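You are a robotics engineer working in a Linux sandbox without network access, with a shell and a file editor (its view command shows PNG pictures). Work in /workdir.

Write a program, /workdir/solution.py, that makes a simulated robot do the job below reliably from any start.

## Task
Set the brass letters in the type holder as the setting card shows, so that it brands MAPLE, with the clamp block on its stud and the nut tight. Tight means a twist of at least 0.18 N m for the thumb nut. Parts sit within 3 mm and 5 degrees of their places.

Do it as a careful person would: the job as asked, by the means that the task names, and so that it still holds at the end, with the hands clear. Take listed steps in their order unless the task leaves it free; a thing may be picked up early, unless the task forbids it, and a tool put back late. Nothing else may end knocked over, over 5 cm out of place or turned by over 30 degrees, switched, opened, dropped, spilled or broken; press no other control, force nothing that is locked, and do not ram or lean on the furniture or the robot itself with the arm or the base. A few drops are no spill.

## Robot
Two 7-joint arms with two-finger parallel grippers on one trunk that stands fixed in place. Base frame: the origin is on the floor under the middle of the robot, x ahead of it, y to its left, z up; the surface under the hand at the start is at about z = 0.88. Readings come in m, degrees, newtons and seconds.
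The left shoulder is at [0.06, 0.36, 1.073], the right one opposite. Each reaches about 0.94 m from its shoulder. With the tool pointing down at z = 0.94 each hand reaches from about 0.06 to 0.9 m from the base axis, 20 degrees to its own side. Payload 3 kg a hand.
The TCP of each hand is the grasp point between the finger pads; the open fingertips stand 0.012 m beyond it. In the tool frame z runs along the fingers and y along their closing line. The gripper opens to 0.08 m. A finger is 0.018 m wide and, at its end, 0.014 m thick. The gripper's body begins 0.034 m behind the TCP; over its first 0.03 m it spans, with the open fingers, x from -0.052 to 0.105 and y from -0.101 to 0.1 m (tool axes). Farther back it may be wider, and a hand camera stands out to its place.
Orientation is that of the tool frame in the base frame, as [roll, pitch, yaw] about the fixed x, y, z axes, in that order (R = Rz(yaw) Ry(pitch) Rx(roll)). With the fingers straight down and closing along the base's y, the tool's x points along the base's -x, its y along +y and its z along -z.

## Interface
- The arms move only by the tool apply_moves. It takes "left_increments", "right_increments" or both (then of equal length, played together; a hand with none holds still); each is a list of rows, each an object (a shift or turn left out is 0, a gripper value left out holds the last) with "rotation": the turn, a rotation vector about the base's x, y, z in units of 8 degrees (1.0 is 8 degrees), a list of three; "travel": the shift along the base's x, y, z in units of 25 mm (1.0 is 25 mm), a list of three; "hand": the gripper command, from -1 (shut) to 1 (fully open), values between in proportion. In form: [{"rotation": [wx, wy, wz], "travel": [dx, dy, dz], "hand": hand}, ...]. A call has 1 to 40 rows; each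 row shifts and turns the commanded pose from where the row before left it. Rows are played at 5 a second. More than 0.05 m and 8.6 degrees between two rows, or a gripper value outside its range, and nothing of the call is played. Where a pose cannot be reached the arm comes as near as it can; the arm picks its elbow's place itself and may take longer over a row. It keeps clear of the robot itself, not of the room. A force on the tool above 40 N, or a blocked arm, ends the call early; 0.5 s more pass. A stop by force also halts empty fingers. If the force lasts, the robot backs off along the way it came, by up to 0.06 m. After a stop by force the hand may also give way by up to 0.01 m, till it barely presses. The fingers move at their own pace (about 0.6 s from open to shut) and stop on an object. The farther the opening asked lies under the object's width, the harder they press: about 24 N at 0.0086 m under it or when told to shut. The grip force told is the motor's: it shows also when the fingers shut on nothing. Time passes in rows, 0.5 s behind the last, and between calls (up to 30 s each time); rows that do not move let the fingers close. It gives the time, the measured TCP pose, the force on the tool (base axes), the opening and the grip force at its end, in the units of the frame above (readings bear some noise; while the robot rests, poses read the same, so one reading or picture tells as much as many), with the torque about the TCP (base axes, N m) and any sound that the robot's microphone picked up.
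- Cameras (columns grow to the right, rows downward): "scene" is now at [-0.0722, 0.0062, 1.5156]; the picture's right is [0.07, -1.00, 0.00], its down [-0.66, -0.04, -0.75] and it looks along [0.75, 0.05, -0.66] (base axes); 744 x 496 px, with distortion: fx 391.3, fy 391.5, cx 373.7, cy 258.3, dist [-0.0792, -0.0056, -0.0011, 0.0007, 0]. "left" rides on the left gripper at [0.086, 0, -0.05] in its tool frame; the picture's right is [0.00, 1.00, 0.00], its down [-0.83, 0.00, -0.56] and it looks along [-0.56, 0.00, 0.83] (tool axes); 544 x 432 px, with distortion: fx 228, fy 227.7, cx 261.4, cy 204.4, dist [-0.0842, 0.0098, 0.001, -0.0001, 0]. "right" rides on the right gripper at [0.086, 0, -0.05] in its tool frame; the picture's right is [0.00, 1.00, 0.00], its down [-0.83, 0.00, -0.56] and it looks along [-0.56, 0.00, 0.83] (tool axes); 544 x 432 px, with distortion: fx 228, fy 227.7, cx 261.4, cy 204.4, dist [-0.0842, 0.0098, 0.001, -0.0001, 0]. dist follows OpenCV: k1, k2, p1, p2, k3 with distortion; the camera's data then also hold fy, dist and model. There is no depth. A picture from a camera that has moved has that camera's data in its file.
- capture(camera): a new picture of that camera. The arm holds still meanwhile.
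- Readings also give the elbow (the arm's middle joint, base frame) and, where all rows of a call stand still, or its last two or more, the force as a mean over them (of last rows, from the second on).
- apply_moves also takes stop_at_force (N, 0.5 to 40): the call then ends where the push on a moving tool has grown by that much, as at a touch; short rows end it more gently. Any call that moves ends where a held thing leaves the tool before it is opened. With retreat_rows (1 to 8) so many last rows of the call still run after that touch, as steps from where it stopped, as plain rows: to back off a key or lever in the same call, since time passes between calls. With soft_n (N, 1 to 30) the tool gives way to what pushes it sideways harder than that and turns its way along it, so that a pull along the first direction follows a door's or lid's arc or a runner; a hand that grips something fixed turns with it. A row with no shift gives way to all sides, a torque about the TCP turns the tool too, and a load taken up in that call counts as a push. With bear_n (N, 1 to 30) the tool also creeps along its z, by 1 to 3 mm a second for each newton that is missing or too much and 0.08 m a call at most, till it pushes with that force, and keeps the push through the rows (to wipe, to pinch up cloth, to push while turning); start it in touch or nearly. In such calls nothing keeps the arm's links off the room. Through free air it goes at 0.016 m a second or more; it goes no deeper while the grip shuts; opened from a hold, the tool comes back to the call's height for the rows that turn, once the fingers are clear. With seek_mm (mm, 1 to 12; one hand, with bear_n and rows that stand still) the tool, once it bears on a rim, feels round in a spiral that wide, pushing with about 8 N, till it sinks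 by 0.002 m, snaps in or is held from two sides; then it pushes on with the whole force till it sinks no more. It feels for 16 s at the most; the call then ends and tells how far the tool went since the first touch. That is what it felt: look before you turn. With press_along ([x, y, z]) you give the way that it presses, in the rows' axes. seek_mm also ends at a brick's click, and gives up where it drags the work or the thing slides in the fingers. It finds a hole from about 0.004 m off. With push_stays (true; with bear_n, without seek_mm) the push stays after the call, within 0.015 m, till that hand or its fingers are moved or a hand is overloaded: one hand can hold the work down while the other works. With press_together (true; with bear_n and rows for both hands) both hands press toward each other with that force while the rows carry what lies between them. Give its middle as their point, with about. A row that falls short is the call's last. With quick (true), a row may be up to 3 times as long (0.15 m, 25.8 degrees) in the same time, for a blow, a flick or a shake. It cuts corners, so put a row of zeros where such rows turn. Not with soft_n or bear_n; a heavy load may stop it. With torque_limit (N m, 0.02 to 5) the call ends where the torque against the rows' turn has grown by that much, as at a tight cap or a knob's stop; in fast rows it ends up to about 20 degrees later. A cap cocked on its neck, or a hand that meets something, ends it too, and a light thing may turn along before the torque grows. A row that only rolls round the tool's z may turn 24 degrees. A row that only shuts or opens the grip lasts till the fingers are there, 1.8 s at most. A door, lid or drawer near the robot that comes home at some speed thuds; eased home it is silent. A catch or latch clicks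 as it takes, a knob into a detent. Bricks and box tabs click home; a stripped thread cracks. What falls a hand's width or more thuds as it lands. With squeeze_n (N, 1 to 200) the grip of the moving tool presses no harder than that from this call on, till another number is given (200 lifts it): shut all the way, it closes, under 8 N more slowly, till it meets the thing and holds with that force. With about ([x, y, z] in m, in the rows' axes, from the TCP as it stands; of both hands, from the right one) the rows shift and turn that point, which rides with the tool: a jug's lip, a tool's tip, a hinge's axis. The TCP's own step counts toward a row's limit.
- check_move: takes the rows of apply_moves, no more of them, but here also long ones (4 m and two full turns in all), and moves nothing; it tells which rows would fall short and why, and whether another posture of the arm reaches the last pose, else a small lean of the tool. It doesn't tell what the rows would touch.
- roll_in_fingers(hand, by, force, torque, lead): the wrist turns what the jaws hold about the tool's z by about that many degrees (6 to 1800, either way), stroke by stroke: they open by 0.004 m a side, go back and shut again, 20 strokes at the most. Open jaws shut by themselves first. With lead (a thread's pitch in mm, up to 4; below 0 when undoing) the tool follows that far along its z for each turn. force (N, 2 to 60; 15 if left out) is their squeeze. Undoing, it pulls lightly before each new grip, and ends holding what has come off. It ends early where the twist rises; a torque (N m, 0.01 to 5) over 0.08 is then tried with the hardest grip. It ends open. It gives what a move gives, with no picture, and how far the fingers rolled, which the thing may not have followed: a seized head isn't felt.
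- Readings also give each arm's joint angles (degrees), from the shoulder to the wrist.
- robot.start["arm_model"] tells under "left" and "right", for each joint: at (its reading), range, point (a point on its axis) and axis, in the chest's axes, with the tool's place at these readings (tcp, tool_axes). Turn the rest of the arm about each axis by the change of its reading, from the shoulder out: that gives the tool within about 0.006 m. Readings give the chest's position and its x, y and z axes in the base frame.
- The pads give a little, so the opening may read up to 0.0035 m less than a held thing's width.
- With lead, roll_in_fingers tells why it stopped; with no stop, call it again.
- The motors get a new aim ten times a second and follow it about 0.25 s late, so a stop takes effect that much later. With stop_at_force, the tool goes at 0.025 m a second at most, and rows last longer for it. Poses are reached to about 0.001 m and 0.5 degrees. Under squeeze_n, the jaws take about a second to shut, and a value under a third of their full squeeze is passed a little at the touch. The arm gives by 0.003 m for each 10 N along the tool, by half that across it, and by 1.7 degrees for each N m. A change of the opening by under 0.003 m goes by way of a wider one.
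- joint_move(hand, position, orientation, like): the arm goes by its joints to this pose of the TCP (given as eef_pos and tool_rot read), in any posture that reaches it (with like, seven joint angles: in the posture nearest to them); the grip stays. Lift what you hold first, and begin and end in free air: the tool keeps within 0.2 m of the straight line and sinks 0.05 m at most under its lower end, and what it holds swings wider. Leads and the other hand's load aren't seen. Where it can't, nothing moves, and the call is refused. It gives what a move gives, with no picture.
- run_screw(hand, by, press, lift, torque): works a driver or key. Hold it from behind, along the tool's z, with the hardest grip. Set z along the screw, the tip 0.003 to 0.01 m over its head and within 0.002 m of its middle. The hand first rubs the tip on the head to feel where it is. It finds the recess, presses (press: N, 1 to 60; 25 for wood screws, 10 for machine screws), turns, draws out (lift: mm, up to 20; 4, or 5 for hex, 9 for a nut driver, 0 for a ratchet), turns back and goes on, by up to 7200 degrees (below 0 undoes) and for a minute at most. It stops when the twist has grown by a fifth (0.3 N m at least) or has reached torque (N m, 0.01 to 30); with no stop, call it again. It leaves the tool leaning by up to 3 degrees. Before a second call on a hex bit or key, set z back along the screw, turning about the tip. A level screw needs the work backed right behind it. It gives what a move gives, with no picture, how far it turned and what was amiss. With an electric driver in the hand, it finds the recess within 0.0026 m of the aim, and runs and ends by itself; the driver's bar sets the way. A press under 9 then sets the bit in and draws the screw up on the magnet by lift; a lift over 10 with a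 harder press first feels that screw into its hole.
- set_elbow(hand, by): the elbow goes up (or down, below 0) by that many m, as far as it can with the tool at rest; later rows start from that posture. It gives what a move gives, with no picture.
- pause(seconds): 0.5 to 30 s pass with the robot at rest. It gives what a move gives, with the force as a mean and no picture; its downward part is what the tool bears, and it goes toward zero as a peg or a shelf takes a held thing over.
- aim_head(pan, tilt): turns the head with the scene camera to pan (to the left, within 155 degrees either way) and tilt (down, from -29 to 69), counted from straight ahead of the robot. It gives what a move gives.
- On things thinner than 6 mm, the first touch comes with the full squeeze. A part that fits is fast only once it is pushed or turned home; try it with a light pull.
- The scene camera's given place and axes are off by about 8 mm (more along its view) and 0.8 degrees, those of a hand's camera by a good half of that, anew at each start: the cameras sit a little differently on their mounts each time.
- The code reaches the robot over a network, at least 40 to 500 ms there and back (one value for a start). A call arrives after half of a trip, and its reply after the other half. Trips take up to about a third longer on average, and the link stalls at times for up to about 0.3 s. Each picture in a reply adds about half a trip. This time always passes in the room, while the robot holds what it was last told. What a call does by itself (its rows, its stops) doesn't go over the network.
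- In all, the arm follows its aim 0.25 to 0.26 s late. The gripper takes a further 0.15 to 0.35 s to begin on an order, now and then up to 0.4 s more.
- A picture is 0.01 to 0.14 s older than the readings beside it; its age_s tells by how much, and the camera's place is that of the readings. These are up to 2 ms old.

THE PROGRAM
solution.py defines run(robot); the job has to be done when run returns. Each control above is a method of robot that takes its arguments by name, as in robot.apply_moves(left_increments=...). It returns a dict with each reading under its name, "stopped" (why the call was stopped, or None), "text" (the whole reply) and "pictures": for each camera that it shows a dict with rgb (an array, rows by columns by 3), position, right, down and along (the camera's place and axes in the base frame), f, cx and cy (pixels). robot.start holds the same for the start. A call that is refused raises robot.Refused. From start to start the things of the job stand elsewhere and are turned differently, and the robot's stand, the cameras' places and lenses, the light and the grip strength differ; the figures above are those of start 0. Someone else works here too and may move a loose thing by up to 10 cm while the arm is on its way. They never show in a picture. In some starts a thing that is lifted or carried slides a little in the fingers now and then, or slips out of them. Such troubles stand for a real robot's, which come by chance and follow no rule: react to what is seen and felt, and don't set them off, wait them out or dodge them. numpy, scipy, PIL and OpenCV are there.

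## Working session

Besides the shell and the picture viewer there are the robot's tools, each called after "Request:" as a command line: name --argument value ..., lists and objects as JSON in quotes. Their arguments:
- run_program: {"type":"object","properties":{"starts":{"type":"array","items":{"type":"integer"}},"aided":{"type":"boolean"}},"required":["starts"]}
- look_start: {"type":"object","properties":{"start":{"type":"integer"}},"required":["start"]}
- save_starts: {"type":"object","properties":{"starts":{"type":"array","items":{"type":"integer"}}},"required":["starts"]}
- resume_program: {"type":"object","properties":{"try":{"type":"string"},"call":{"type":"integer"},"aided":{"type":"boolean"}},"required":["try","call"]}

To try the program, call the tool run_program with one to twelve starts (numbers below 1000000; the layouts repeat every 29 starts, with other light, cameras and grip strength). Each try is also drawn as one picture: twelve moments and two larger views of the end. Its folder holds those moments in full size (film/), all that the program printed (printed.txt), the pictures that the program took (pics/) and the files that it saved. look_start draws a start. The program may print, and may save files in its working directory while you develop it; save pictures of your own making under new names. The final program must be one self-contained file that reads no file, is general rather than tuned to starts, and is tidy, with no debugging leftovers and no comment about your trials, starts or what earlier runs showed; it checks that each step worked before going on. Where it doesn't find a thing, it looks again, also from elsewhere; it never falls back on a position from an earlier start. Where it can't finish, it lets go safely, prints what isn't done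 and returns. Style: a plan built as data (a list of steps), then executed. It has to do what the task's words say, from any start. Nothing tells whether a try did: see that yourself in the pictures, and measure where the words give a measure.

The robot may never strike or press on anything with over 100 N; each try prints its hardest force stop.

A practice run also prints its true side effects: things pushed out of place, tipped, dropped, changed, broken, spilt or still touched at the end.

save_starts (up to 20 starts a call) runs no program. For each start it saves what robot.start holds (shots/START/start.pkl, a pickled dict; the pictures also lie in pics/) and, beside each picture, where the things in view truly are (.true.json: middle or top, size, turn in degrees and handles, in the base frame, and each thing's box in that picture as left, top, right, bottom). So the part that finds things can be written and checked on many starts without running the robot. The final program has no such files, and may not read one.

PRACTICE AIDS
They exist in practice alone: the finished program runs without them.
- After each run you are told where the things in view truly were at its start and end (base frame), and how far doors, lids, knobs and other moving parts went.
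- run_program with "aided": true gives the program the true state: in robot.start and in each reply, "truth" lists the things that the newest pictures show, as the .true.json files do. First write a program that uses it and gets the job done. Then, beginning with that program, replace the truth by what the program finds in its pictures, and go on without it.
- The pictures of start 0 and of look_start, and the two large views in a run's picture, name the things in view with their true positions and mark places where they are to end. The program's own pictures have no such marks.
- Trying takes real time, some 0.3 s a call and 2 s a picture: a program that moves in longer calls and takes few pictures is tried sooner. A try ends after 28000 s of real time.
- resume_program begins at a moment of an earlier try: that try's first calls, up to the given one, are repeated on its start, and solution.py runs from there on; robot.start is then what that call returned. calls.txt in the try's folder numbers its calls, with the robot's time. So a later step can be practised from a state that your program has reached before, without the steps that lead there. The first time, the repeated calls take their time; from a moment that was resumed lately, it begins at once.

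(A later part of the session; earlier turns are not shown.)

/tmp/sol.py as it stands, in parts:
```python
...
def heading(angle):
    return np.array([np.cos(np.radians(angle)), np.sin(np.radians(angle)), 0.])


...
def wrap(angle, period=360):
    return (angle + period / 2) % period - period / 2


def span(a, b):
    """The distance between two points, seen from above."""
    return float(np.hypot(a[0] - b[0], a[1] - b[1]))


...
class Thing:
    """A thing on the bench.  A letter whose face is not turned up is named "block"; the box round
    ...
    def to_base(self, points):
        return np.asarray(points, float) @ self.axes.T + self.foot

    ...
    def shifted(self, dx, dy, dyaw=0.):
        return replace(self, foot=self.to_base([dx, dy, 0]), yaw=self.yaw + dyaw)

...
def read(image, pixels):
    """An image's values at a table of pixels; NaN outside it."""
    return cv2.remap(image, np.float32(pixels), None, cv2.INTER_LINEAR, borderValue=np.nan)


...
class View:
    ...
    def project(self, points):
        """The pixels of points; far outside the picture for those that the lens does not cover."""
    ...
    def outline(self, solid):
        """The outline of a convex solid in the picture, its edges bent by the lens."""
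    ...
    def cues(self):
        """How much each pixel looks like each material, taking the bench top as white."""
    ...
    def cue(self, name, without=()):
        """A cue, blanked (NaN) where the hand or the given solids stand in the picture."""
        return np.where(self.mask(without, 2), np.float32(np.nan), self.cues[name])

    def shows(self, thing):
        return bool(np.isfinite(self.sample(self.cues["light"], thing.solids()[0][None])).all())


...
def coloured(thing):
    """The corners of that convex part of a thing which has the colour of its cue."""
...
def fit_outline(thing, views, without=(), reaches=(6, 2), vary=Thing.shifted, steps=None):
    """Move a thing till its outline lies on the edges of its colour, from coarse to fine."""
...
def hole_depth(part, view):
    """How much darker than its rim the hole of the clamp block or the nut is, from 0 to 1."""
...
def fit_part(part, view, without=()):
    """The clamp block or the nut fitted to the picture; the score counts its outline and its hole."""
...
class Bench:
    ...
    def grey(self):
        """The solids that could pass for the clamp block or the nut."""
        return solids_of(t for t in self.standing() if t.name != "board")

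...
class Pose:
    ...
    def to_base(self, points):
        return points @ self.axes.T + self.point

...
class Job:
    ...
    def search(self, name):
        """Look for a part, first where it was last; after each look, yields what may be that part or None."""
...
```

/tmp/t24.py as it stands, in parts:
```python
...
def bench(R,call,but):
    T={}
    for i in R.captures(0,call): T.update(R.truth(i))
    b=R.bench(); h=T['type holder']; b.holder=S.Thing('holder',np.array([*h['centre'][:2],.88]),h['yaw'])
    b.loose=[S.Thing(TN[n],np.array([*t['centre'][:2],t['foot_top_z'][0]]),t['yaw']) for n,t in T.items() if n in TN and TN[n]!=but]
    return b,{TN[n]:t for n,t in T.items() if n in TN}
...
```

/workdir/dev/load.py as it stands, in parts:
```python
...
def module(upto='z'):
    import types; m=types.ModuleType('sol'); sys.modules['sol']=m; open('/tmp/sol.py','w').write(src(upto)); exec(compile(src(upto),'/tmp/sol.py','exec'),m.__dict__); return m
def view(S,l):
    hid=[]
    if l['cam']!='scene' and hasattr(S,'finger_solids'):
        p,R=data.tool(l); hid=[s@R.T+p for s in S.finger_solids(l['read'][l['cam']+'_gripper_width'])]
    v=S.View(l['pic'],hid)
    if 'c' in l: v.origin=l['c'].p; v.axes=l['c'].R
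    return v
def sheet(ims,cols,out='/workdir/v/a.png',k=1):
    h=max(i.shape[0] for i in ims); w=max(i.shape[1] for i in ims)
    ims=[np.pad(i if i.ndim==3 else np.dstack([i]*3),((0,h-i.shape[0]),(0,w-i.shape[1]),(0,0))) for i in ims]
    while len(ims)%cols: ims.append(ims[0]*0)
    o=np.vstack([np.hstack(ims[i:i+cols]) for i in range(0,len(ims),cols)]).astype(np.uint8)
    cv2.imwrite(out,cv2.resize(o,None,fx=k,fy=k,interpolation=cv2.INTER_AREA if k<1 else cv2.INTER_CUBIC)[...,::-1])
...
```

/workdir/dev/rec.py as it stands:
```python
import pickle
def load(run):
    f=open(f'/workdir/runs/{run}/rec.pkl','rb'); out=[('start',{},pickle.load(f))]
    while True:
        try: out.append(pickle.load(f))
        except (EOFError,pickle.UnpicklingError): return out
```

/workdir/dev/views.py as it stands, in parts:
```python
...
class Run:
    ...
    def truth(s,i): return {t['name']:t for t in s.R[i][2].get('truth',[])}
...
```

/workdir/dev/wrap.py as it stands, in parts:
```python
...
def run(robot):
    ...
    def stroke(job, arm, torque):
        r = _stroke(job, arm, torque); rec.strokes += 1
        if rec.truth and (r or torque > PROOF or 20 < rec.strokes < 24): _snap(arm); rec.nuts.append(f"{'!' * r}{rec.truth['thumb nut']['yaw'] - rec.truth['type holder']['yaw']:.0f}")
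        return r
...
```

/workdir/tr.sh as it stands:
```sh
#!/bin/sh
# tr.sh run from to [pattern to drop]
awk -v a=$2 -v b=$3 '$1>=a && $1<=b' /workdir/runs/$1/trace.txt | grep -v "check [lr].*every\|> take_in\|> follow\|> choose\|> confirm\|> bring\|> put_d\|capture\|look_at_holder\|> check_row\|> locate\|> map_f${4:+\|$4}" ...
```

```bash
cd /workdir; grep -n "clamp" runs/034_start20/trace.txt | grep -v "take_in" | cut -c1-230 | head -60
```

```text
557:378  705 > locate clamp
558:378  705 < locate clamp[0.4593, -0.0606, 0.88] 148.4 s0.88/0.19
559:378  705 > choose clamp[0.4593, -0.0606, 0.88] 148.4 s0.88/0.19 2.5000
562:380  705 < choose <left clamp[0.4593, -0.0606, 0.88] 148.4 s0.88/0.19 P[0.46, -0.06, 0.8999] -140 -15 o0.063 -> P[0.4817, -0.0076, 0.8999] -140 -15 c2.8 shift>
566:383  715 > confirm clamp[0.4593, -0.0606, 0.88] 148.4 s0.88/0.19 view
569:383  715 < confirm clamp[0.4593, -0.0603, 0.88] 149.0 s0.40/0.18
587:393  732 > locate clamp
594:397  737 > rummage clamp [0.4589, -0.0607, 0.88]
609:411  758 < rummage clamp[0.4589, -0.0607, 0.88] 148.4 s0.86/0.19
610:411  758 < locate clamp[0.4589, -0.0607, 0.88] 148.4 s0.86/0.19
611:411  758 > choose clamp[0.4589, -0.0607, 0.88] 148.4 s0.86/0.19 2.5000
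616:415  776 < choose <right clamp[0.4589, -0.0607, 0.88] 148.4 s0.86/0.19 P[0.4627, -0.0546, 0.901] 58 40 o0.059 -> P[0.6262, -0.1331, 0.901] 80 40 c3.3 shift>
620:418  782 > confirm clamp[0.4589, -0.0607, 0.88] 148.4 s0.86/0.19 view
623:418  782 ! confirm the clamp is not where it was
637:424  791 > locate clamp
644:428  795 > rummage clamp [0.459, -0.061, 0.88]
658:441  814 < rummage clamp[0.459, -0.061, 0.88] 148.0 s0.81/0.19
659:441  814 < locate clamp[0.459, -0.061, 0.88] 148.0 s0.81/0.19
660:441  814 > choose clamp[0.459, -0.061, 0.88] 148.0 s0.81/0.19 2.5000
665:445  831 < choose <left clamp[0.459, -0.061, 0.88] 148.0 s0.81/0.19 P[0.459, -0.061, 0.898] -104 0 o0.063 -> P[0.457, -0.0082, 0.898] -100 0 c4.9 shift>
669:448  838 > confirm clamp[0.459, -0.061, 0.88] 148.0 s0.81/0.19 view
672:448  838 < confirm clamp[0.4594, -0.0605, 0.88] 148.4 s0.74/0.17
692:460  857 > locate clamp
699:464  862 > rummage clamp [0.4585, -0.0606, 0.88]
714:478  883 < rummage clamp[0.4585, -0.0606, 0.88] 148.5 s0.85/0.20
715:478  883 < locate clamp[0.4585, -0.0606, 0.88] 148.5 s0.85/0.20
716:478  883 > choose clamp[0.4585, -0.0606, 0.88] 148.5 s0.85/0.20 2.5000
719:480  883 < choose <left clamp[0.4585, -0.0606, 0.88] 148.5 s0.85/0.20 P[0.4606, -0.0597, 0.901] 23 40 o0.063 -> P[0.5174, -0.0104, 0.901] -80 40 c6.7 shift>
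723:483  898 > confirm clamp[0.4585, -0.0606, 0.88] 148.5 s0.85/0.20 view
726:483  898 ! confirm the clamp is not where it was
740:489  905 > locate clamp
747:493  910 > rummage clamp [0.4585, -0.0607, 0.88]
762:507  932 < rummage clamp[0.4585, -0.0607, 0.88] 148.6 s0.85/0.19
763:507  932 < locate clamp[0.4585, -0.0607, 0.88] 148.6 s0.85/0.19
764:507  932 > choose clamp[0.4585, -0.0607, 0.88] 148.6 s0.85/0.19 2.5000
769:511  948 < choose <right clamp[0.4585, -0.0607, 0.88] 148.6 s0.85/0.19 P[0.4583, -0.0585, 0.901] 95 40 o0.063 -> P[0.6485, -0.1381, 0.901] 100 40 c8.0 shift>
773:514  954 > confirm clamp[0.4585, -0.0607, 0.88] 148.6 s0.85/0.19 view
776:514  954 < confirm clamp[0.4585, -0.0605, 0.88] 147.7 s0.62/0.16
795:525  971 > locate clamp
802:529  976 > rummage clamp [0.4583, -0.0797, 0.88]
824:542  993 < locate clamp[0.4583, -0.0797, 0.88] 92.1 s0.81/0.19
825:542  993 > choose clamp[0.4583, -0.0797, 0.88] 92.1 s0.81/0.19 2.5000
830:546 1014 < choose <left clamp[0.4583, -0.0797, 0.88] 92.1 s0.81/0.19 P[0.458, -0.0738, 0.8999] -88 -15 o0.034 -> P[0.4975, -0.0164, 0.8999] -140 -15 c2.6 shift>
834:549 1021 > confirm clamp[0.4583, -0.0797, 0.88] 92.1 s0.81/0.19 view
837:549 1021 < confirm clamp[0.4589, -0.0791, 0.88] 92.3 s0.83/0.20
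843:554 1030 > put_down <left clamp[0.4583, -0.0797, 0.88] 92.1 s0.81/0.19 P[0.458, -0.0738, 0.8999] -88 -15 o0.034 -> P[0.4975, -0.0164, 0.8999] -140 -15 c2.6 shift>
856:564 1046 > locate clamp
857:564 1046 < locate clamp[0.4926, -0.0204, 0.88] 40.2 s0.87/0.15
858:564 1046 > choose clamp[0.4926, -0.0204, 0.88] 40.2 s0.87/0.15 4.5000
860:565 1046 < choose <left clamp[0.4926, -0.0204, 0.88] 40.2 s0.87/0.15 P[0.4941, -0.0192, 0.898] 40 0 o0.034 -> P[0.5054, 0.0753, 0.92] -90 0 c0.5 seat>
864:568 1050 > confirm clamp[0.4926, -0.0204, 0.88] 40.2 s0.87/0.15 view
867:568 1050 < confirm clamp[0.4917, -0.0204, 0.88] 40.3 s0.82/0.17
875:575 1062 > bring_over <left clamp[0.4926, -0.0204, 0.88] 40.2 s0.87/0.15 P[0.4941, -0.0192, 0.898] 40 0 o0.034 -> P[0.5054, 0.0753, 0.92] -90 0 c0.5 seat> 0.0300
880:579 1068 HELD clamp [-0.8 -0.3 -0.5] tilt 0
1107:780 1455 < check_row [E, L, P, A, M, clamp, nut]
```

```bash
cd /workdir; grep -n "clamp" runs/034_start24/trace.txt | grep -v "take_in" | cut -c1-230 | head -60; cat /tmp/t14.py /tmp/t22.py dev/views.py
```

```text
335:212  393 > locate clamp
336:212  393 < locate clamp[0.4627, -0.2189, 0.88] -3.6 s0.85/0.22
337:212  393 > choose clamp[0.4627, -0.2189, 0.88] -3.6 s0.85/0.22 2.5000
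340:214  393 < choose <right clamp[0.4627, -0.2189, 0.88] -3.6 s0.85/0.22 P[0.4627, -0.218, 0.8999] 86 15 o0.059 -> P[0.5749, -0.2773, 0.8999] 80 15 c0.8 shift>
344:217  400 > confirm clamp[0.4627, -0.2189, 0.88] -3.6 s0.85/0.22 view
347:217  400 < confirm clamp[0.4635, -0.2195, 0.88] -3.6 s0.77/0.16
353:222  409 > put_down <right clamp[0.4627, -0.2189, 0.88] -3.6 s0.85/0.22 P[0.4627, -0.218, 0.8999] 86 15 o0.059 -> P[0.5749, -0.2773, 0.8999] 80 15 c0.8 shift>
366:232  426 > locate clamp
367:232  426 < locate clamp[0.5743, -0.2771, 0.88] -9.8 s0.81/0.14
368:232  426 > choose clamp[0.5743, -0.2771, 0.88] -9.8 s0.81/0.14 4.5000
370:233  426 < choose <right clamp[0.5743, -0.2771, 0.88] -9.8 s0.81/0.14 P[0.5762, -0.2774, 0.898] 170 0 o0.034 -> P[0.4551, -0.0753, 0.92] 90 0 c0.4 seat>
374:236  434 > confirm clamp[0.5743, -0.2771, 0.88] -9.8 s0.81/0.14 view
377:236  434 ! confirm the clamp is not where it was
390:241  446 > locate clamp
397:245  452 > rummage clamp [0.5743, -0.2774, 0.88]
410:257  470 < rummage clamp[0.5743, -0.2774, 0.88] -9.7 s0.80/0.18
411:257  470 < locate clamp[0.5743, -0.2774, 0.88] -9.7 s0.80/0.18
412:257  470 > choose clamp[0.5743, -0.2774, 0.88] -9.7 s0.80/0.18 2.5000
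416:260  470 < choose <right clamp[0.5743, -0.2774, 0.88] -9.7 s0.80/0.18 P[0.5745, -0.2765, 0.8999] 80 15 o0.059 -> P[0.5869, -0.3013, 0.8999] 80 15 c0.5 shift>
420:263  485 > confirm clamp[0.5743, -0.2774, 0.88] -9.7 s0.80/0.18 view
423:263  485 ! confirm the clamp is not where it was
437:269  495 > locate clamp
438:269  495 > rummage clamp [0.5779, -0.3387, 0.88]
451:281  519 < rummage clamp[0.5779, -0.3387, 0.88] 2.2 s0.74/0.13
452:281  519 < locate clamp[0.5779, -0.3387, 0.88] 2.2 s0.74/0.13
453:281  519 > choose clamp[0.5779, -0.3387, 0.88] 2.2 s0.74/0.13 2.5000
455:282  519 < choose <right clamp[0.5779, -0.3387, 0.88] 2.2 s0.74/0.13 P[0.5799, -0.3386, 0.898] 182 0 o0.034 -> P[0.4552, -0.0754, 0.92] 90 0 c0.6 seat>
460:286  538 > confirm clamp[0.5779, -0.3387, 0.88] 2.2 s0.74/0.13 view
463:286  538 < confirm clamp[0.5781, -0.3381, 0.88] 1.5 s0.46/0.17
471:293  550 > bring_over <right clamp[0.5779, -0.3387, 0.88] 2.2 s0.74/0.13 P[0.5799, -0.3386, 0.898] 182 0 o0.034 -> P[0.4552, -0.0754, 0.92] 90 0 c0.6 seat> 0.0300
476:297  557 HELD clamp [-0.2 -0.2  0.5] tilt 0
710:505  982 < check_row [E, L, P, A, M, clamp, nut]
import sys; sys.path.insert(0,'dev')
import rec, load, numpy as np
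ims=[]
for a in sys.argv[1:]:
    run,*cs=a.split(':'); R=rec.load(run)
    for c in cs:
        i=max(i for i,(n,k,r) in enumerate(R) if n=='capture' and i<=int(c)); ims.append(R[i][2]['pictures'][R[i][1]['camera']]['rgb'][:340])
load.sheet(ims,3)
import sys; sys.path.insert(0,'dev')
import load, views, numpy as np, cv2
S=load.module()
def crop(run,calls,name,half=.025):
    R=views.Run(S,run); ims=[]
    for c in calls:
        c=R.captures(0,c)[-1]; v=R.view(c); t=R.truth(c).get(name)
        if not t: continue
        p=np.array(t['centre']); u=v.project(p); r=int(half/np.linalg.norm(p-v.origin)*228)+1
        im=cv2.getRectSubPix(v.rgb,(2*r,2*r),tuple(map(float,u))); im=cv2.resize(im,(240,240),interpolation=cv2.INTER_CUBIC)
        cv2.putText(im,f"{c} t{t.get('tilt')}",(3,14),0,.45,(255,0,0),1); ims.append(im)
    return ims
if __name__=='__main__':
    ims=[]
    for a in sys.argv[2:]:
        run,lo,hi=a.split(':'); ims+=crop(run,views.Run(S,run).captures(int(lo),int(hi)),sys.argv[1],.025 if 'clamp' not in sys.argv[1] else .035)
    load.sheet(ims,6)
import re, numpy as np, rec
class Run:
    def __init__(s,S,run):
        s.S=S; s.R=rec.load(run); s.name=run
        s.err={}; side=None
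        for l in open(f'/workdir/runs/{run}/trace.txt'):
            if '> calibrate' in l: side=l.split()[-1]
            if '< calibrate' in l: s.err[side]=np.array(eval(l[l.index('['):]))
            if '< map_fixtures' in l:
                s.fix=[S.Thing(n,np.array(eval(p)),float(y)) for n,p,y in re.findall(r'(\w+)(\[[-\d., ]+\]) (-?[\d.]+)',l)]
        class Rb: start=s.R[0][2]
        s.robot=Rb()
    def captures(s,a=0,b=9999):
        return [i for i,(n,k,r) in enumerate(s.R) if n=='capture' and a<=i<=b and k['camera']!='scene']
    def view(s,i):
        n,k,r=s.R[i]; side=k['camera']; arm=s.S.Arm(s.robot,side); arm.camera_error=s.err.get(side,np.zeros(6))
        arm.reply=next(q for m,kk,q in s.R[i::-1] if isinstance(q,dict) and side+'_eef_pos' in q)
        s.robot.capture=lambda camera: r
        return arm.snap()
    def truth(s,i): return {t['name']:t for t in s.R[i][2].get('truth',[])}
    def bench(s):
        b=s.S.Bench(s.fix[0]); b.fixtures=s.fix[1:]; b.ground=s.S.lattice(b.holder.foot,b.holder.yaw,.4,.3,.002); b.bare=np.zeros(b.ground.shape[:2],np.float32); return b
```

```bash
cd /workdir; ./tr.sh 034_start20 378 392; ./tr.sh 034_start20 445 458;  ./tr.sh 034_start20 511 525; python /tmp/t14.py 034_start20:383:418:483:514 034_start24:236:263
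```

```text
378 705 < follow_holder holder[.5061,.1217,.88] -90.2 s0.66/.16
378 705 < locate clamp[.4593,-.0606,.88] 148.4 s0.88/.19
380 705 < choose <left clamp[.4593,-.0606,.88] 148.4 s0.88/.19 P[.46,-.06,.8999] -140 -15 o0.063 -> P[.4817,-.0076,.8999] -140 -15 c2.8 shift>
382 715 apply l 23 [.4595,-.0607,.9449] [-180.0,15.2,40.5] F [-.7,-.3,.0] M .0 w .0636 .1 
383 715 < take_in [H[.624,.1742,.888] 90.6 s0.98/.18,S[.6301,.0305,.888] 92.3 s0.98/.18,clamp[.4593,-.0606,.88] 148.4 s0.88/.19,nut[.5466,-.0601,.88] 5.8 s0.62/.13]
383 715 < confirm clamp[.4593,-.0603,.88] 149.0 s0.40/.18
384 718 apply l 4 [.4601,-.0604,.9107] [-179.7,14.8,41.0] F [-.2,-.1,.1] M .03 w .0636 .0 
385 719 apply l 3 [.4602,-.0597,.9106] [-179.7,14.8,41.0] F [-.2,-.5,.4] M -.03 w .0636 .0 
386 721 apply l 6 {'f': 4} [.4598,-.0597,.9005] [-179.7,14.8,41.0] F [-.1,.4,-.6] M .01 w .0636 .2 
387 722 apply l 3 {'squeeze_n': 40} [.4598,-.0597,.9006] [-179.7,14.8,41.0] F [-.7,-.4,-.5] M -.01 w .0505 27.9 
387 722 > recover
388 724 apply l 3 {'squeeze_n': 40} [.4598,-.0597,.9006] [-179.7,14.8,41.0] F [-.7,.7,.0] M .01 w .0585 .0 
389 726 apply l 6 [.4601,-.0601,.9301] [-179.7,14.8,41.0] F [.1,-.7,1.0] M -.03 w .0585 .0 
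391 727 apply l 3 [.46,-.0591,.9335] [-179.7,14.8,41.0] F [-.5,-.1,-.2] M .01 w .0585 .1 
392 732 apply l 23 [.5613,.1478,.9903] [-179.8,.1,179.8] F [.7,-.2,.7] M -.01 w .0585 .1 
445 831 < choose <left clamp[.459,-.061,.88] 148.0 s0.81/.19 P[.459,-.061,.898] -104 0 o0.063 -> P[.457,-.0082,.898] -100 0 c4.9 shift>
447 838 apply l 29 [.4597,-.0602,.9427] [179.9,.1,75.9] F [.6,.5,.1] M -.01 w .0635 .1 
448 838 < take_in [H[.624,.1742,.888] 90.6 s0.98/.18,S[.6301,.0305,.888] 92.3 s0.98/.18,nut[.5466,-.0601,.88] 5.8 s0.62/.13,clamp[.4594,-.0605,.88] 148.4 s0.74/.17]
448 838 < confirm clamp[.4594,-.0605,.88] 148.4 s0.74/.17
449 840 apply l 4 [.4602,-.0587,.9089] [179.9,.0,76.5] F [-.5,.3,-.2] M -.02 w .0635 .1 
450 841 apply l 3 [.4591,-.0607,.9091] [179.9,.0,76.5] F [-.7,.0,.3] M .0 w .0635 .0 
451 843 apply l 3 [.4591,-.0607,.9091] [179.9,.0,76.5] F [.4,.6,.3] M -.03 w .0635 .0 
452 844 apply l 3 [.4593,-.0608,.9082] [179.9,.0,76.5] F [-.2,.7,-.9] M .02 w .0635 .1 
453 846 apply l 6 {'f': 4} [.458,-.0606,.8978] [179.9,.0,76.5] F [.2,.2,.3] M .03 w .0635 .1 
454 847 apply l 3 {'squeeze_n': 40} [.4581,-.0606,.8979] [179.9,.0,76.5] F [-.3,.3,.1] M .01 w .0512 28.6 
454 847 > recover
455 849 apply l 3 {'squeeze_n': 40} [.4581,-.0606,.8979] [179.9,.0,76.5] F [-.4,-.1,.0] M .03 w .0591 .0 
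456 851 apply l 6 [.4579,-.0598,.9267] [179.9,.0,76.5] F [-.7,-.3,.2] M .01 w .0591 .0 
458 852 apply l 5 [.4572,-.0605,.9712] [179.9,.0,76.5] F [-.1,.2,-.2] M -.02 w .0591 .1 
511 948 < choose <right clamp[.4585,-.0607,.88] 148.6 s0.85/.19 P[.4583,-.0585,.901] 95 40 o0.063 -> P[.6485,-.1381,.901] 100 40 c8.0 shift>
513 954 apply r 26 [.459,-.0614,.9457] [179.6,-39.6,-85.7] F [-.8,.4,-.1] M -.01 w .0624 .1 
514 954 < take_in [H[.624,.1742,.888] 90.6 s0.98/.18,S[.6301,.0305,.888] 92.3 s0.98/.18,nut[.5466,-.0601,.88] 5.8 s0.62/.13,clamp[.4585,-.0605,.88] 147.7 s0.62/.16]
514 954 < confirm clamp[.4585,-.0605,.88] 147.7 s0.62/.16
515 956 apply r 4 [.4591,-.0583,.9106] [179.7,-39.6,-86.3] F [-.2,.0,-.1] M .01 w .0624 .0 
516 958 apply r 3 [.4591,-.0584,.9107] [179.7,-39.6,-86.4] F [.7,-.9,-.4] M -.02 w .0624 .0 
517 959 apply r 3 [.4583,-.0584,.9107] [179.7,-39.6,-86.4] F [.5,.4,.0] M .0 w .0624 .2 
518 961 apply r 6 {'f': 4} [.4572,-.058,.9006] [179.6,-39.6,-86.4] F [-.9,.2,.0] M -.02 w .0624 .0 
519 962 apply r 3 {'squeeze_n': 40} [.4573,-.0577,.9018] [179.9,-39.5,-86.4] F [-.6,2.3,2.2] M -.03 w .0213 28.8 
519 962 > recover
520 964 apply r 3 {'squeeze_n': 40} [.4572,-.058,.9008] [179.3,-39.7,-86.1] F [-1.0,.9,.9] M -.02 w .0292 .1 
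521 966 apply r 6 [.4569,-.0579,.9313] [179.3,-39.7,-86.1] F [.3,-.8,-1.2] M .02 w .0292 .0 
523 967 apply r 3 [.4569,-.0576,.9353] [179.3,-39.7,-86.1] F [-.1,.4,-.1] M .02 w .0292 .1 
524 971 apply r 18 [.5629,.1471,.9907] [179.6,.2,179.7] F [.6,.5,.0] M -.01 w .0292 .2 
525 971 < follow_holder holder[.5057,.1213,.88] -90.4 s0.72/.17
525 971 < check_row [E,L,P,A,M]
```

View /workdir/v/a.png

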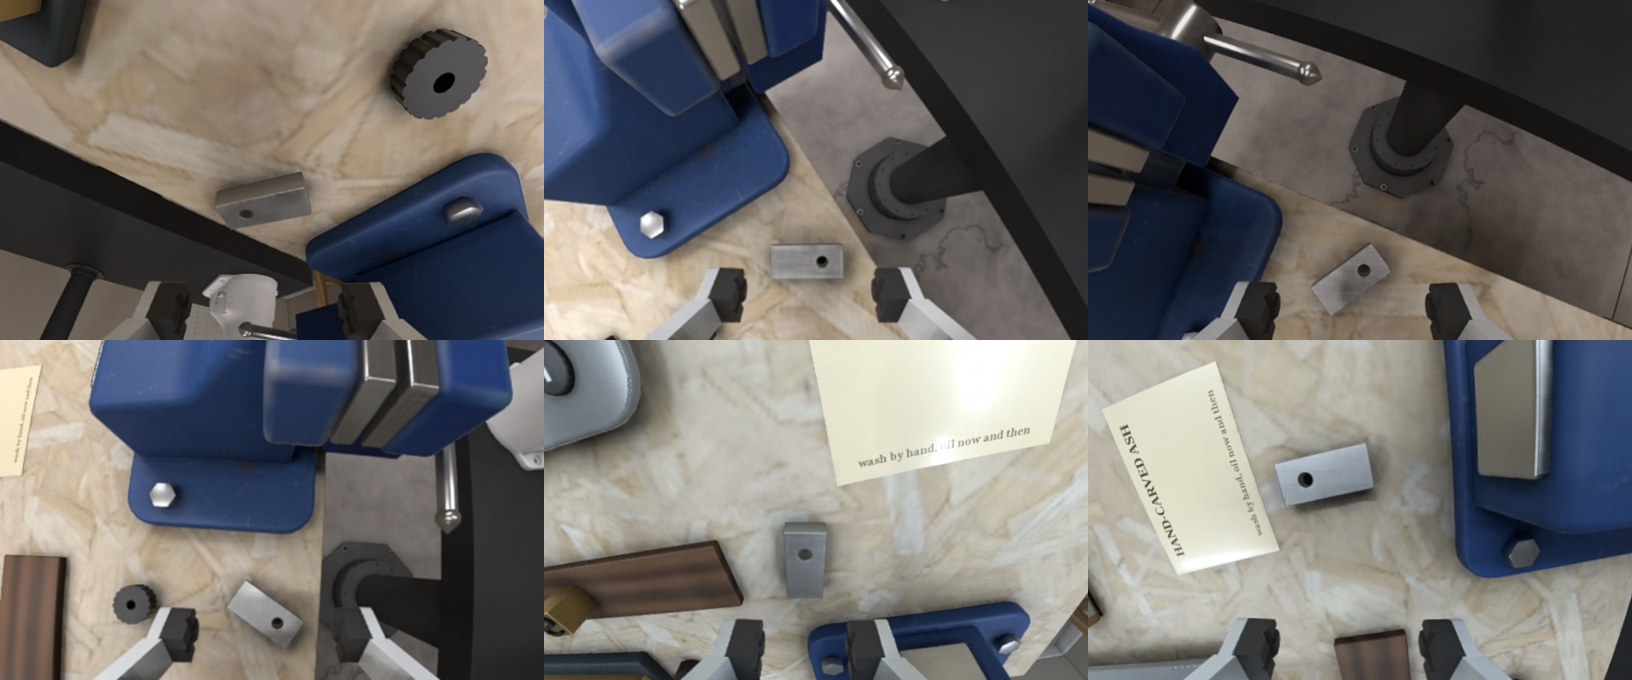

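```bash
cd /workdir; cat dev/load.py; cat > /tmp/t40.py <<'E'
import sys; sys.path.insert(0,'dev')
import load, views, numpy as np, cv2
S=load.module()
ims=[]
for run,c in (('034_start20',383),('034_start20',418),('034_start20',483),('034_start24',236),('034_start24',286),('034_start24',217)):
    R=views.Run(S,run); v=R.view(c); t=R.truth(c)['clamp block']; b=R.bench(); b.seated=list(S.ROW)
    th=S.Thing('clamp',np.array([*t['centre'][:2],.88]),t['yaw'])
    o=S.fit_outline(th,[v],b.grey(),(5,2)); p=S.fit_part(th,v,b.grey())
    print(run,c,t['centre'],t['yaw'],'outline',np.round(o.foot,4),round(o.yaw,1),round(o.score,2),'hole',round(S.hole_depth(o,v),2),round(S.hole_depth(o.shifted(0,0,180),v),2),'part',round(p.score,2),round(p.yaw))
    u=v.project(th.middle); 
    for im in (v.rgb, np.uint8(255*np.dstack([np.nan_to_num(v.cue('steel',b.grey()),nan=.5)]+[np.nan_to_num(v.cues['dull'])]*2))):
        im=cv2.resize(cv2.getRectSubPix(im,(140,140),tuple(map(float,u))),(280,280),interpolation=cv2.INTER_CUBIC)
        ring=(v.outline(o.to_base(S.coloured(o)))-u+69.5+.25)*2
        cv2.polylines(im,[np.int32(ring*16)],True,(0,255,0),1,cv2.LINE_AA,4); ims.append(im)
load.sheet(ims,4)
E
python /tmp/t40.py
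```

```text
import sys,pickle,numpy as np,cv2,glob,time
sys.path.insert(0,'/workdir/dev')
import data
def src(upto='z'):
    return ''.join(open(f).read() for f in sorted(glob.glob('/workdir/src/*.py')) if f.split('/')[-1][0]<=upto)
def module(upto='z'):
    import types; m=types.ModuleType('sol'); sys.modules['sol']=m; open('/tmp/sol.py','w').write(src(upto)); exec(compile(src(upto),'/tmp/sol.py','exec'),m.__dict__); return m
def view(S,l):
    hid=[]
    if l['cam']!='scene' and hasattr(S,'finger_solids'):
        p,R=data.tool(l); hid=[s@R.T+p for s in S.finger_solids(l['read'][l['cam']+'_gripper_width'])]
    v=S.View(l['pic'],hid)
    if 'c' in l: v.origin=l['c'].p; v.axes=l['c'].R
    return v
def sheet(ims,cols,out='/workdir/v/a.png',k=1):
    h=max(i.shape[0] for i in ims); w=max(i.shape[1] for i in ims)
    ims=[np.pad(i if i.ndim==3 else np.dstack([i]*3),((0,h-i.shape[0]),(0,w-i.shape[1]),(0,0))) for i in ims]
    while len(ims)%cols: ims.append(ims[0]*0)
    o=np.vstack([np.hstack(ims[i:i+cols]) for i in range(0,len(ims),cols)]).astype(np.uint8)
    cv2.imwrite(out,cv2.resize(o,None,fx=k,fy=k,interpolation=cv2.INTER_AREA if k<1 else cv2.INTER_CUBIC)[...,::-1])
def cueim(v):
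    c=v.cues; o=np.zeros(v.rgb.shape,np.float32)
    for k,col in dict(brass=(255,220,0),dark=(0,160,0),wood=(200,0,0),blue=(0,0,255),steel=(0,255,255),bare=(90,90,90)).items(): o+=c[k][...,None]*col
    return o.clip(0,255)*(0.4+0.6*v.open[...,None])
034_start20 383 [0.459, -0.061, 0.886] 149.0 outline [ 0.4593 -0.0603  0.88  ] 149.1 0.4 hole 0.45 -0.02 part 0.4 149
034_start20 418 [0.459, -0.061, 0.886] 149.0 outline [ 0.4583 -0.06    0.88  ] 146.3 0.19 hole 0.69 0.0 part 0.19 146
034_start20 483 [0.458, -0.061, 0.886] 149.0 outline [ 0.4576 -0.0597  0.88  ] 148.2 0.23 hole 0.59 0.05 part 0.23 148
034_start24 236 [0.574, -0.277, 0.886] -10.0 outline [ 0.5747 -0.2767  0.88  ] -10.9 0.19 hole 0.4 0.0 part 0.19 -11
034_start24 286 [0.578, -0.338, 0.886] 2.0 outline [ 0.5781 -0.3381  0.88  ] 1.5 0.46 hole 0.47 0.02 part 0.46 1
034_start24 217 [0.463, -0.219, 0.886] -4.0 outline [ 0.4635 -0.2195  0.88  ] -3.7 0.77 hole 0.58 0.01 part 0.77 -4
```

View /workdir/v/a.png

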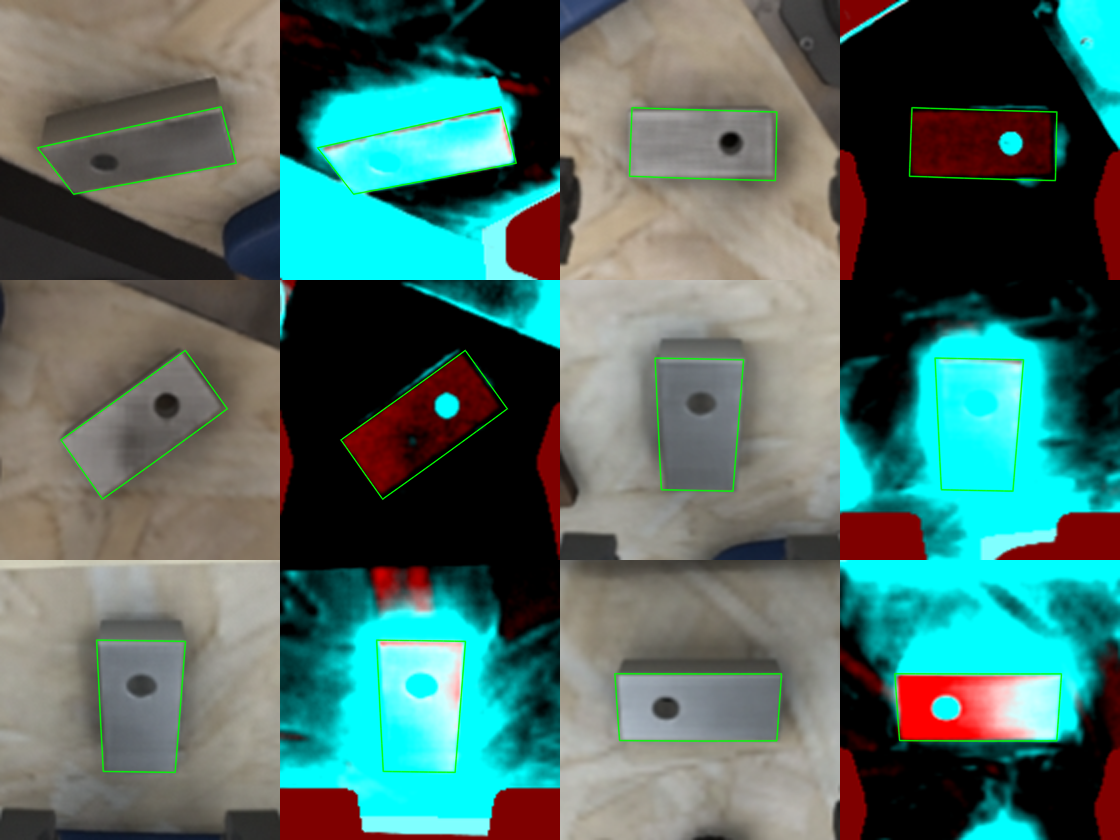

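```bash
cd /workdir; cat > /tmp/t41.py <<'E'
import re,glob,collections
for f in sorted(glob.glob('runs/0[123]*/trace.txt')):
    L=open(f).read().splitlines()
    for i,l in enumerate(L):
        m=re.search(r'< choose <(\w+) (\w+)\[.*?\] (-?[\d.]+) .*?P\[.*?\] (-?\d+) (-?\d+) o([\d.]+)',l)
        if not m or m[2]=='nut': continue
        d=(float(m[4])-float(m[3])); a=abs((d+45)%90-45)
        if a>8:
            out=[]
            for k in L[i+1:i+40]:
                if '< choose' in k or '> recover' in k or 'put_down' in k: out.append(k.split()[3]); break
                w=re.search(r"squeeze_n.* w ([\d.]+)",k)
                if w: out.append(w[1])
            sz=re.search(r'\[[\d. ]+\] face',l)
            print(f.split('/')[1],l.split()[0],m[2],'askew',round(a),'across',round(d/90)%2,'tilt',m[5],'o',m[6],out,sz[0] if sz else '')
E
python /tmp/t41.py
```

```text
022_start17 181 block askew 18 across 0 tilt 15 o 0.040 ['0.0218', 'put_down'] [25.  21.1 14.4] face
025_start33 177 E askew 36 across 1 tilt -27 o 0.038 ['0.0153', 'put_down'] 
026_start46 129 block askew 18 across 0 tilt -15 o 0.040 ['0.0216', 'put_down'] [25.  21.2 14.5] face
032_start332 307 clamp askew 18 across 0 tilt -15 o 0.047 ['0.0219', 'put_down'] 
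032_start62 189 E askew 36 across 1 tilt -27 o 0.038 ['0.0153', 'put_down'] 
034_start20 380 clamp askew 18 across 1 tilt -15 o 0.063 ['0.0505', 'recover'] 
034_start20 445 clamp askew 18 across 1 tilt 0 o 0.063 ['0.0512', 'recover'] 
034_start20 480 clamp askew 36 across 1 tilt 40 o 0.063 ['recover'] 
034_start20 511 clamp askew 36 across 1 tilt 40 o 0.063 ['0.0213', 'recover'] 
```

```bash
cd /workdir; cat > /tmp/t42.py <<'E'
import sys; sys.path.insert(0,'dev')
import load, views, numpy as np, cv2, glob, re, pickle
from multiprocessing import Pool
S=load.module()
def one(f):
    run=f.split('/')[1]; out=[]
    try: R=views.Run(S,run); b=R.bench()
    except Exception as e: return out
    b.seated=list(S.ROW); rng=np.random.default_rng(0)
    for l in open(f):
        m=re.search(r'> confirm (clamp|nut)(\[.*?\]) (-?[\d.]+)',l)
        if not m: continue
        c=int(l.split()[0]); v=R.view(c); name=m[1]
        t=R.truth(c).get(dict(clamp='clamp block',nut='thumb nut')[name])
        th=S.Thing(name,np.array(eval(m[2])),float(m[3]))
        there=bool(t) and S.span(t['centre'],th.foot)<.004
        tests=[(there,th)]+[(False,S.Thing(name,th.foot+.05*S.heading(a),a)) for a in rng.uniform(0,360,3)]
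        for ok,x in tests:
            if not v.shows(x): continue
            p=S.fit_part(x,v,b.grey()); o=S.fit_outline(x,[v],b.grey(),(5,2))
            near=S.span(p.foot,x.foot)<.008 and (name=='nut' or abs(S.wrap(p.yaw-x.yaw))<12)
            out.append((run,c,name,ok,near,o.score,S.hole_depth(p,v),S.span(p.foot,t['centre']) if t else 1))
    return out
if __name__=='__main__':
    fs=sorted(glob.glob('runs/02[3-9]*/trace.txt')+glob.glob('runs/03*/trace.txt'))
    with Pool(4) as p: A=sum(p.map(one,fs),[])
    pickle.dump(A,open('/tmp/t42.pkl','wb'))
    for name in ('clamp','nut'):
        T=[a for a in A if a[2]==name and a[3]]; F=[a for a in A if a[2]==name and not a[3] and a[4]]
        print(name,len(T),len(F))
        for a in sorted(T,key=lambda a:min(a[5],2*a[6]))[:14]: print(' T',a[0],a[1],a[4],*np.round(a[5:],4))
        print(' least hole',np.round(sorted(a[6] for a in T)[:8],2),'max err',np.round(sorted(a[7] for a in T)[-5:],4))
        for a in sorted(F,key=lambda a:-min(2*a[5],a[6]))[:8]: print(' F',a[0],a[1],*np.round(a[5:],3))
E
nproc; time python /tmp/t42.py
```

```text
2
clamp 66 84
 T 032_start332 256 True 0.0919 0.5577 0.0017
 T 027_start60 255 True 0.1189 0.6876 0.0014
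 T 032_start332 283 True 0.1552 0.7212 0.0016
 T 034_start20 418 True 0.1863 0.6836 0.0013
 T 034_start24 236 True 0.187 0.3985 0.0007
 T 027_start70 254 True 0.1987 0.4043 0.0011
 T 034_start20 483 True 0.2259 0.5862 0.0014
 T 027_start40 370 True 0.2982 0.4488 0.0007
 T 032_start62 613 True 0.3498 0.3804 0.0004
 T 027_start60 305 True 0.3563 0.3279 0.0012
 T 027_start59 379 True 0.3595 0.526 0.0006
 T 032_start332 311 True 0.3645 0.4422 0.0003
 T 034_start20 383 True 0.4026 0.4549 0.0008
 T 025_start16 206 True 0.4525 0.6153 0.0008
 least hole [0.33 0.38 0.4  0.4  0.44 0.44 0.45 0.45] max err [0.0014 0.0014 0.0014 0.0016 0.0017]
 F 027_start70 254 0.035 0.14 0.051
 F 027_start70 232 0.031 0.057 0.051
 F 028_start58 324 0.026 0.353 0.048
 F 025_start33 382 0.026 0.051 0.051
 F 028_start77 445 0.024 0.38 0.051
 F 032_start319 286 0.022 0.255 0.049
 F 028_start66 383 0.019 0.038 0.052
 F 026_start38 301 0.017 0.623 0.052
nut 42 65
 T 032_start322 307 True 0.247 0.6882 0.0004
 T 032_start322 364 True 0.3076 0.4243 0.0005
 T 027_start71 245 True 0.3645 0.6067 0.0006
 T 025_start47 432 True 0.3959 0.6035 0.0002
 T 027_start61 256 True 0.4372 0.6608 0.0005
 T 027_start72 423 True 0.4524 0.6311 0.0001
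 T 027_start40 397 True 0.4698 0.666 0.0003
 T 034_start24 314 True 0.4927 0.6347 0.0005
 T 028_start73 560 True 0.5008 0.5736 0.0008
 T 025_start33 429 True 0.5035 0.6974 0.0003
 T 028_start58 509 True 0.5038 0.6522 0.0004
 T 032_start326 267 True 0.5411 0.8073 0.0004
 T 032_start332 359 True 0.5691 0.7242 0.0006
 T 028_start77 493 True 0.5864 0.793 0.0007
 least hole [0.42 0.5  0.57 0.6  0.61 0.63 0.63 0.65] max err [0.0007 0.0007 0.0007 0.0008 0.0008]
 F 032_start291 252 0.023 0.036 0.055
 F 027_start59 429 0.011 0.057 0.048
 F 027_start64 232 0.0 0.474 0.045
 F 024_start16 95 0.0 0.23 0.049
 F 024_start10 71 0.0 0.04 0.052
 F 025_start16 230 0.0 0.052 0.048
 F 025_start8 347 0.0 0.042 0.045
 F 025_start8 347 0.0 0.027 0.048
real	0m34.601s
user	0m54.378s
sys	0m11.151s
```

```bash
cd /workdir; cat runs/033_start23/printed.txt; sed -n 40,110p runs/033_start23/calls.txt | cut -c1-150 | paste -sd' ' | cut -c1-3000; ls runs/033_start23/pics | grep png | sed -n 1,45p | paste -sd' '; ./tr.sh 034_start23 40 75
```

```text
Hitch: the E does not go in.
Hitch: the A has left the fingers.
Hitch: the A has left the fingers.
Done.
40 80.1 s apply_moves 41 80.3 s capture 42 110.5 s check_move 43 110.7 s check_move 44 114.6 s apply_moves 45 114.7 s capture 46 118.7 s apply_moves 47 120.0 s apply_moves 48 122.3 s apply_moves 49 123.9 s apply_moves 50 125.8 s apply_moves 51 126.7 s check_move 52 127.9 s apply_moves 53 132.4 s apply_moves 54 132.5 s capture 55 134.3 s apply_moves 56 135.6 s apply_moves 57 137.7 s apply_moves 58 139.9 s apply_moves 59 141.2 s apply_moves 60 158.5 s apply_moves 61 159.8 s apply_moves 62 177.1 s apply_moves 63 178.2 s apply_moves 64 180.1 s apply_moves 65 182.9 s check_move 66 183.8 s check_move 67 188.3 s apply_moves 68 189.9 s apply_moves 69 191.7 s apply_moves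 70 193.4 s apply_moves 71 195.3 s apply_moves 72 195.5 s check_move 73 196.8 s apply_moves 74 201.4 s apply_moves 75 201.6 s capture 76 203.9 s check_move 77 205.2 s apply_moves 78 207.5 s apply_moves 79 207.7 s capture 80 208.3 s check_move 81 208.5 s check_move 82 213.8 s apply_moves 83 213.9 s capture 84 217.4 s apply_moves 85 218.6 s apply_moves 86 219.8 s apply_moves 87 221.1 s apply_moves 88 223.4 s apply_moves 89 225.2 s apply_moves 90 227.1 s apply_moves 91 227.9 s check_move 92 232.6 s apply_moves 93 232.7 s capture 94 234.5 s apply_moves 95 235.8 s apply_moves 96 237.0 s apply_moves 97 238.3 s apply_moves 98 240.9 s apply_moves 99 242.2 s apply_moves 100 245.2 s apply_moves 101 246.8 s apply_moves 102 249.0 s apply_moves 103 250.9 s apply_moves 104 252.8 s apply_moves 105 253.0 s check_move 106 254.3 s apply_moves 107 258.1 s apply_moves 108 258.3 s capture 109 259.1 s check_move 110 259.3 s check_move
000_left.png 000_right.png 000_scene.png 006_scene.png 010_left.png 013_left.png 018_left.png 021_left.png 029_right.png 032_right.png 037_right.png 040_right.png 046_right.png 051_right.png 056_right.png 067_right.png 094_right.png 098_right.png 103_right.png 114_right.png 131_right.png 135_right.png 148_right.png 162_right.png 167_right.png 186_right.png 190_right.png 199_right.png 213_right.png 217_right.png 232_right.png 237_right.png 240_right.png 243_right.png 246_right.png 249_right.png 254_right.png 269_right.png 273_right.png 276_right.png 279_right.png 282_right.png 286_right.png 292_right.png 311_right.png
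 40 72 apply r 18 [.5537,.2066,1.1251] [179.9,15.0,-131.4] F [.0,.4,-.7] M -.02 w .0799 .0 
 41 72 < map_fixtures [holder[.5549,.0198,.88] -90.0 s0.68/.17,board[.6966,-.0544,.88] -89.9 s0.59/.24,card[.6514,.273,.88] -104.3 s0.89/.39,vice[.5456,-.3027,.88] -89.9 s0.37/.29,scale[.8871,-.0989,.88] -89.9 
 41 72 < take_in [S[.6957,-.1022,.888] -88.8 s0.84/.54,L[.6731,-.055,.888] -17.0 s0.79/.44,M[.52,-.1054,.88] -16.4 s0.95/.46,E[.6268,-.0868,.88] -47.8 s0.95/.46,H[.6966,.0418,.888] -92.9 s0.91/.37,A[.6402,.082,
 41 72 < take_in [S[.6957,-.1022,.888] -88.8 s0.84/.54,M[.52,-.1054,.88] -16.4 s0.95/.46,E[.6268,-.0868,.88] -47.8 s0.95/.46,L[.6725,-.0545,.888] -17.4 s0.87/.32,H[.6965,.0418,.888] -91.8 s0.91/.30,P[.6064,.136
 41 72 < take_in [S[.6957,-.1022,.888] -88.8 s0.84/.54,L[.6725,-.0545,.888] -17.4 s0.87/.32,H[.6965,.0418,.888] -91.8 s0.91/.30,P[.6064,.1361,.88] 161.1 s0.95/.24,A[.6402,.0821,.88] -114.2 s0.95/.23,E[.6265,-.0
 41 72 < take_in [L[.6725,-.0545,.888] -17.4 s0.87/.32,P[.6064,.1361,.88] 161.1 s0.95/.24,M[.5199,-.105,.88] -14.8 s0.93/.35,S[.6957,-.1016,.888] 91.2 s0.86/.46,E[.6271,-.0867,.88] -47.9 s0.93/.36,H[.6966,.042,
 41 72 < take_in [L[.6725,-.0545,.888] -17.4 s0.87/.32,P[.6064,.1361,.88] 161.1 s0.95/.24,H[.6966,.042,.888] -92.7 s0.94/.25,A[.6403,.0821,.88] -114.5 s0.98/.18,S[.6959,-.1021,.888] 90.5 s0.93/.36,E[.6272,-.087
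 41 72 < take_in [P[.6064,.1361,.88] 161.1 s0.95/.24,H[.6966,.042,.888] -92.7 s0.94/.25,A[.6403,.0821,.88] -114.5 s0.98/.18,S[.6959,-.1021,.888] 90.5 s0.93/.36,clamp[.5258,-.1652,.88] -126.6 s0.76/.30,nut[.6277
 41 72 < take_in [P[.6064,.1361,.88] 161.1 s0.95/.24,H[.6966,.042,.888] -92.7 s0.94/.25,A[.6403,.0821,.88] -114.5 s0.98/.18,S[.6959,-.1021,.888] 90.5 s0.93/.36,clamp[.5258,-.1652,.88] -126.6 s0.76/.30,nut[.6277
 41 72 < take_in [P[.6064,.1361,.88] 161.1 s0.95/.24,H[.6966,.042,.888] -92.7 s0.94/.25,A[.6403,.0821,.88] -114.5 s0.98/.18,S[.6959,-.1021,.888] 90.5 s0.93/.36,clamp[.5258,-.1652,.88] -126.6 s0.76/.30,nut[.6277
 41 72 < take_in [P[.6064,.1361,.88] 161.1 s0.95/.24,H[.6966,.042,.888] -92.7 s0.94/.25,A[.6403,.0821,.88] -114.5 s0.98/.18,S[.6959,-.1021,.888] 90.5 s0.93/.36,nut[.6277,-.1607,.88] 2.0 s0.79/.32,L[.6729,-.0546
 41 72 < take_in [P[.6064,.1361,.88] 161.1 s0.95/.24,H[.6966,.042,.888] -92.7 s0.94/.25,A[.6403,.0821,.88] -114.5 s0.98/.18,S[.6959,-.1021,.888] 90.5 s0.93/.36,nut[.6277,-.1607,.88] 2.0 s0.79/.32,L[.6729,-.0546
 41 72 < locate E[.6269,-.0866,.88] -48.0 s0.94/.26
 42 72 < choose <right E[.6269,-.0866,.88] -48.0 s0.94/.26 P[.6282,-.0881,.906] 132 0 o0.034 -> P[.5549,.0823,.928] 90 0 c0.6 seat>
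 44 107 apply r 16 [.6278,-.0887,.9528] [179.8,-.1,-48.1] F [.1,-.6,-.4] M .02 w .0337 .1 
 45 107 < take_in [P[.6064,.1361,.88] 161.1 s0.95/.24,H[.6966,.042,.888] -92.7 s0.94/.25,A[.6403,.0821,.88] -114.5 s0.98/.18,M[.5204,-.1055,.88] -16.7 s0.95/.21,clamp[.5253,-.1654,.88] -126.9 s0.84/.28,L[.6732,
 45 107 < confirm E[.6277,-.0872,.88] -47.8 s0.89/.19
 46 110 apply r 3 [.6281,-.0884,.9238] [179.8,-.1,-48.2] F [.5,.0,-.4] M .01 w .0337 .1 
 47 111 apply r 3 [.6292,-.0887,.9238] [179.8,-.1,-48.2] F [-.5,.1,.5] M -.01 w .0337 .1 
 48 114 apply r 8 {'f': 4} [.6288,-.0888,.9061] [179.8,-.1,-48.2] F [-.3,.1,.1] M .01 w .0337 .2 
 49 115 apply r 3 {'squeeze_n': 40} [.6288,-.0888,.906] [179.8,-.1,-48.2] F [-.4,.2,-1.4] M .03 w .0215 29.2 
 50 117 apply r 6 [.6286,-.0894,.9355] [179.8,-.1,-48.2] F [.6,-.1,.0] M -.01 w .0215 28.7 
 52 119 apply r 3 [.6284,-.0893,.9375] [179.8,-.1,-48.2] F [-1.3,-.2,-1.1] M .01 w .0215 28.9 
 53 123 apply r 19 [.5563,.0837,.9697] [180.0,.1,-89.9] F [-.8,-.3,-1.9] M -.02 w .0214 29.0 
 54 123 HELD E [-.3 .3 3.2] tilt 1
 54 123 < follow_holder holder[.5547,.0198,.88] -90.2 s0.82/.15
 55 126 apply r 5 [.5552,.0746,.9432] [-180.0,.1,-90.4] F [-.7,-.1,-1.1] M .0 w .0214 28.1 
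 56 127 apply r 3 [.5552,.0754,.9433] [-180.0,.1,-90.4] F [.6,.0,-.6] M -.04 w .0214 29.2 
 56 127 < bring_over P[.5549,.0754,.928] 90 0
 57 129 apply r 11 {'f': 4} [.555,.0768,.931] [-180.0,.1,-90.4] F [.7,.6,.8] M .03 w .0214 29.2 STOP9 force
 58 131 apply r 3 [.5549,.0759,.9317] [-180.0,.1,-90.4] F [-1.1,.2,-.5] M .0 w .0214 29.2 
 59 134 apply r 16 {'f': 3.5} [.5552,.0818,.9317] [-180.0,.0,-90.4] F [-.8,-.5,-1.7] M -.01 w .0214 29.2 STOP14 force
 60 136 apply r 7 {'f': 5} [.5548,.0817,.9313] [-180.0,.0,-90.4] F [.8,-1.2,-.2] M -.01 w .0214 29.0 STOP4 force
 61 138 apply r 7 {'f': 7} [.5551,.0819,.9311] [179.9,-.2,-90.4] F [-.7,-4.0,.4] M .05 w .0214 28.5 
 62 140 apply r 3 {'squeeze_n': 40} [.555,.0818,.9312] [179.9,-.2,-90.3] F [.6,-.3,.6] M -.01 w .0344 .0 
 63 142 apply r 6 [.5542,.0847,.9622] [179.9,-.2,-90.3] F [.3,-.1,.2] M -.05 w .0344 .2 
 65 143 apply r 3 [.5541,.0845,.9636] [179.9,-.2,-90.3] F [-.1,.8,-.4] M .01 w .0344 .1 
 66 147 apply r 16 [.6104,.0519,.9895] [-179.9,-.2,-180.0] F [-.6,.0,.2] M .02 w .0344 .1 
 67 147 < follow_holder holder[.5567,.0198,.88] -90.2 s0.50/.17
 67 147 < locate L[.6732,-.0552,.888] -16.5 s0.90/.20
 68 147 < choose <right L[.6732,-.0552,.888] -16.5 s0.90/.20 P[.6755,-.0559,.914] 164 0 o0.034 -> P[.5568,.0663,.928] 90 0 c0.4 seat>
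 70 154 apply r 26 [.6754,-.0558,.9602] [179.9,-.1,-16.4] F [.3,-.4,-.2] M .0 w .0344 .1 
 71 154 < take_in [P[.6064,.1361,.88] 161.1 s0.95/.24,H[.6966,.042,.888] -92.7 s0.94/.25,A[.6403,.0821,.88] -114.5 s0.98/.18,M[.5204,-.1055,.88] -16.7 s0.95/.21,clamp[.5253,-.1654,.88] -126.9 s0.84/.28,nut[.627
 71 154 < confirm L[.6735,-.0549,.888] -15.3 s0.91/.19
 72 157 apply r 3 [.6757,-.0556,.9311] [179.9,-.2,-15.4] F [.9,-.8,.1] M .02 w .0344 .1 
 73 159 apply r 8 {'f': 4} [.6763,-.0562,.915] [179.9,-.2,-15.4] F [.0,.8,-.5] M .0 w .0344 .1 
 74 161 apply r 3 {'squeeze_n': 40} [.6763,-.0562,.9152] [179.9,-.2,-15.4] F [.1,.2,.1] M -.01 w .0218 29.1 
 75 163 apply r 6 [.6756,-.0565,.9459] [179.9,-.2,-15.4] F [-.2,-.1,-1.1] M -.03 w .0218 29.0 
```

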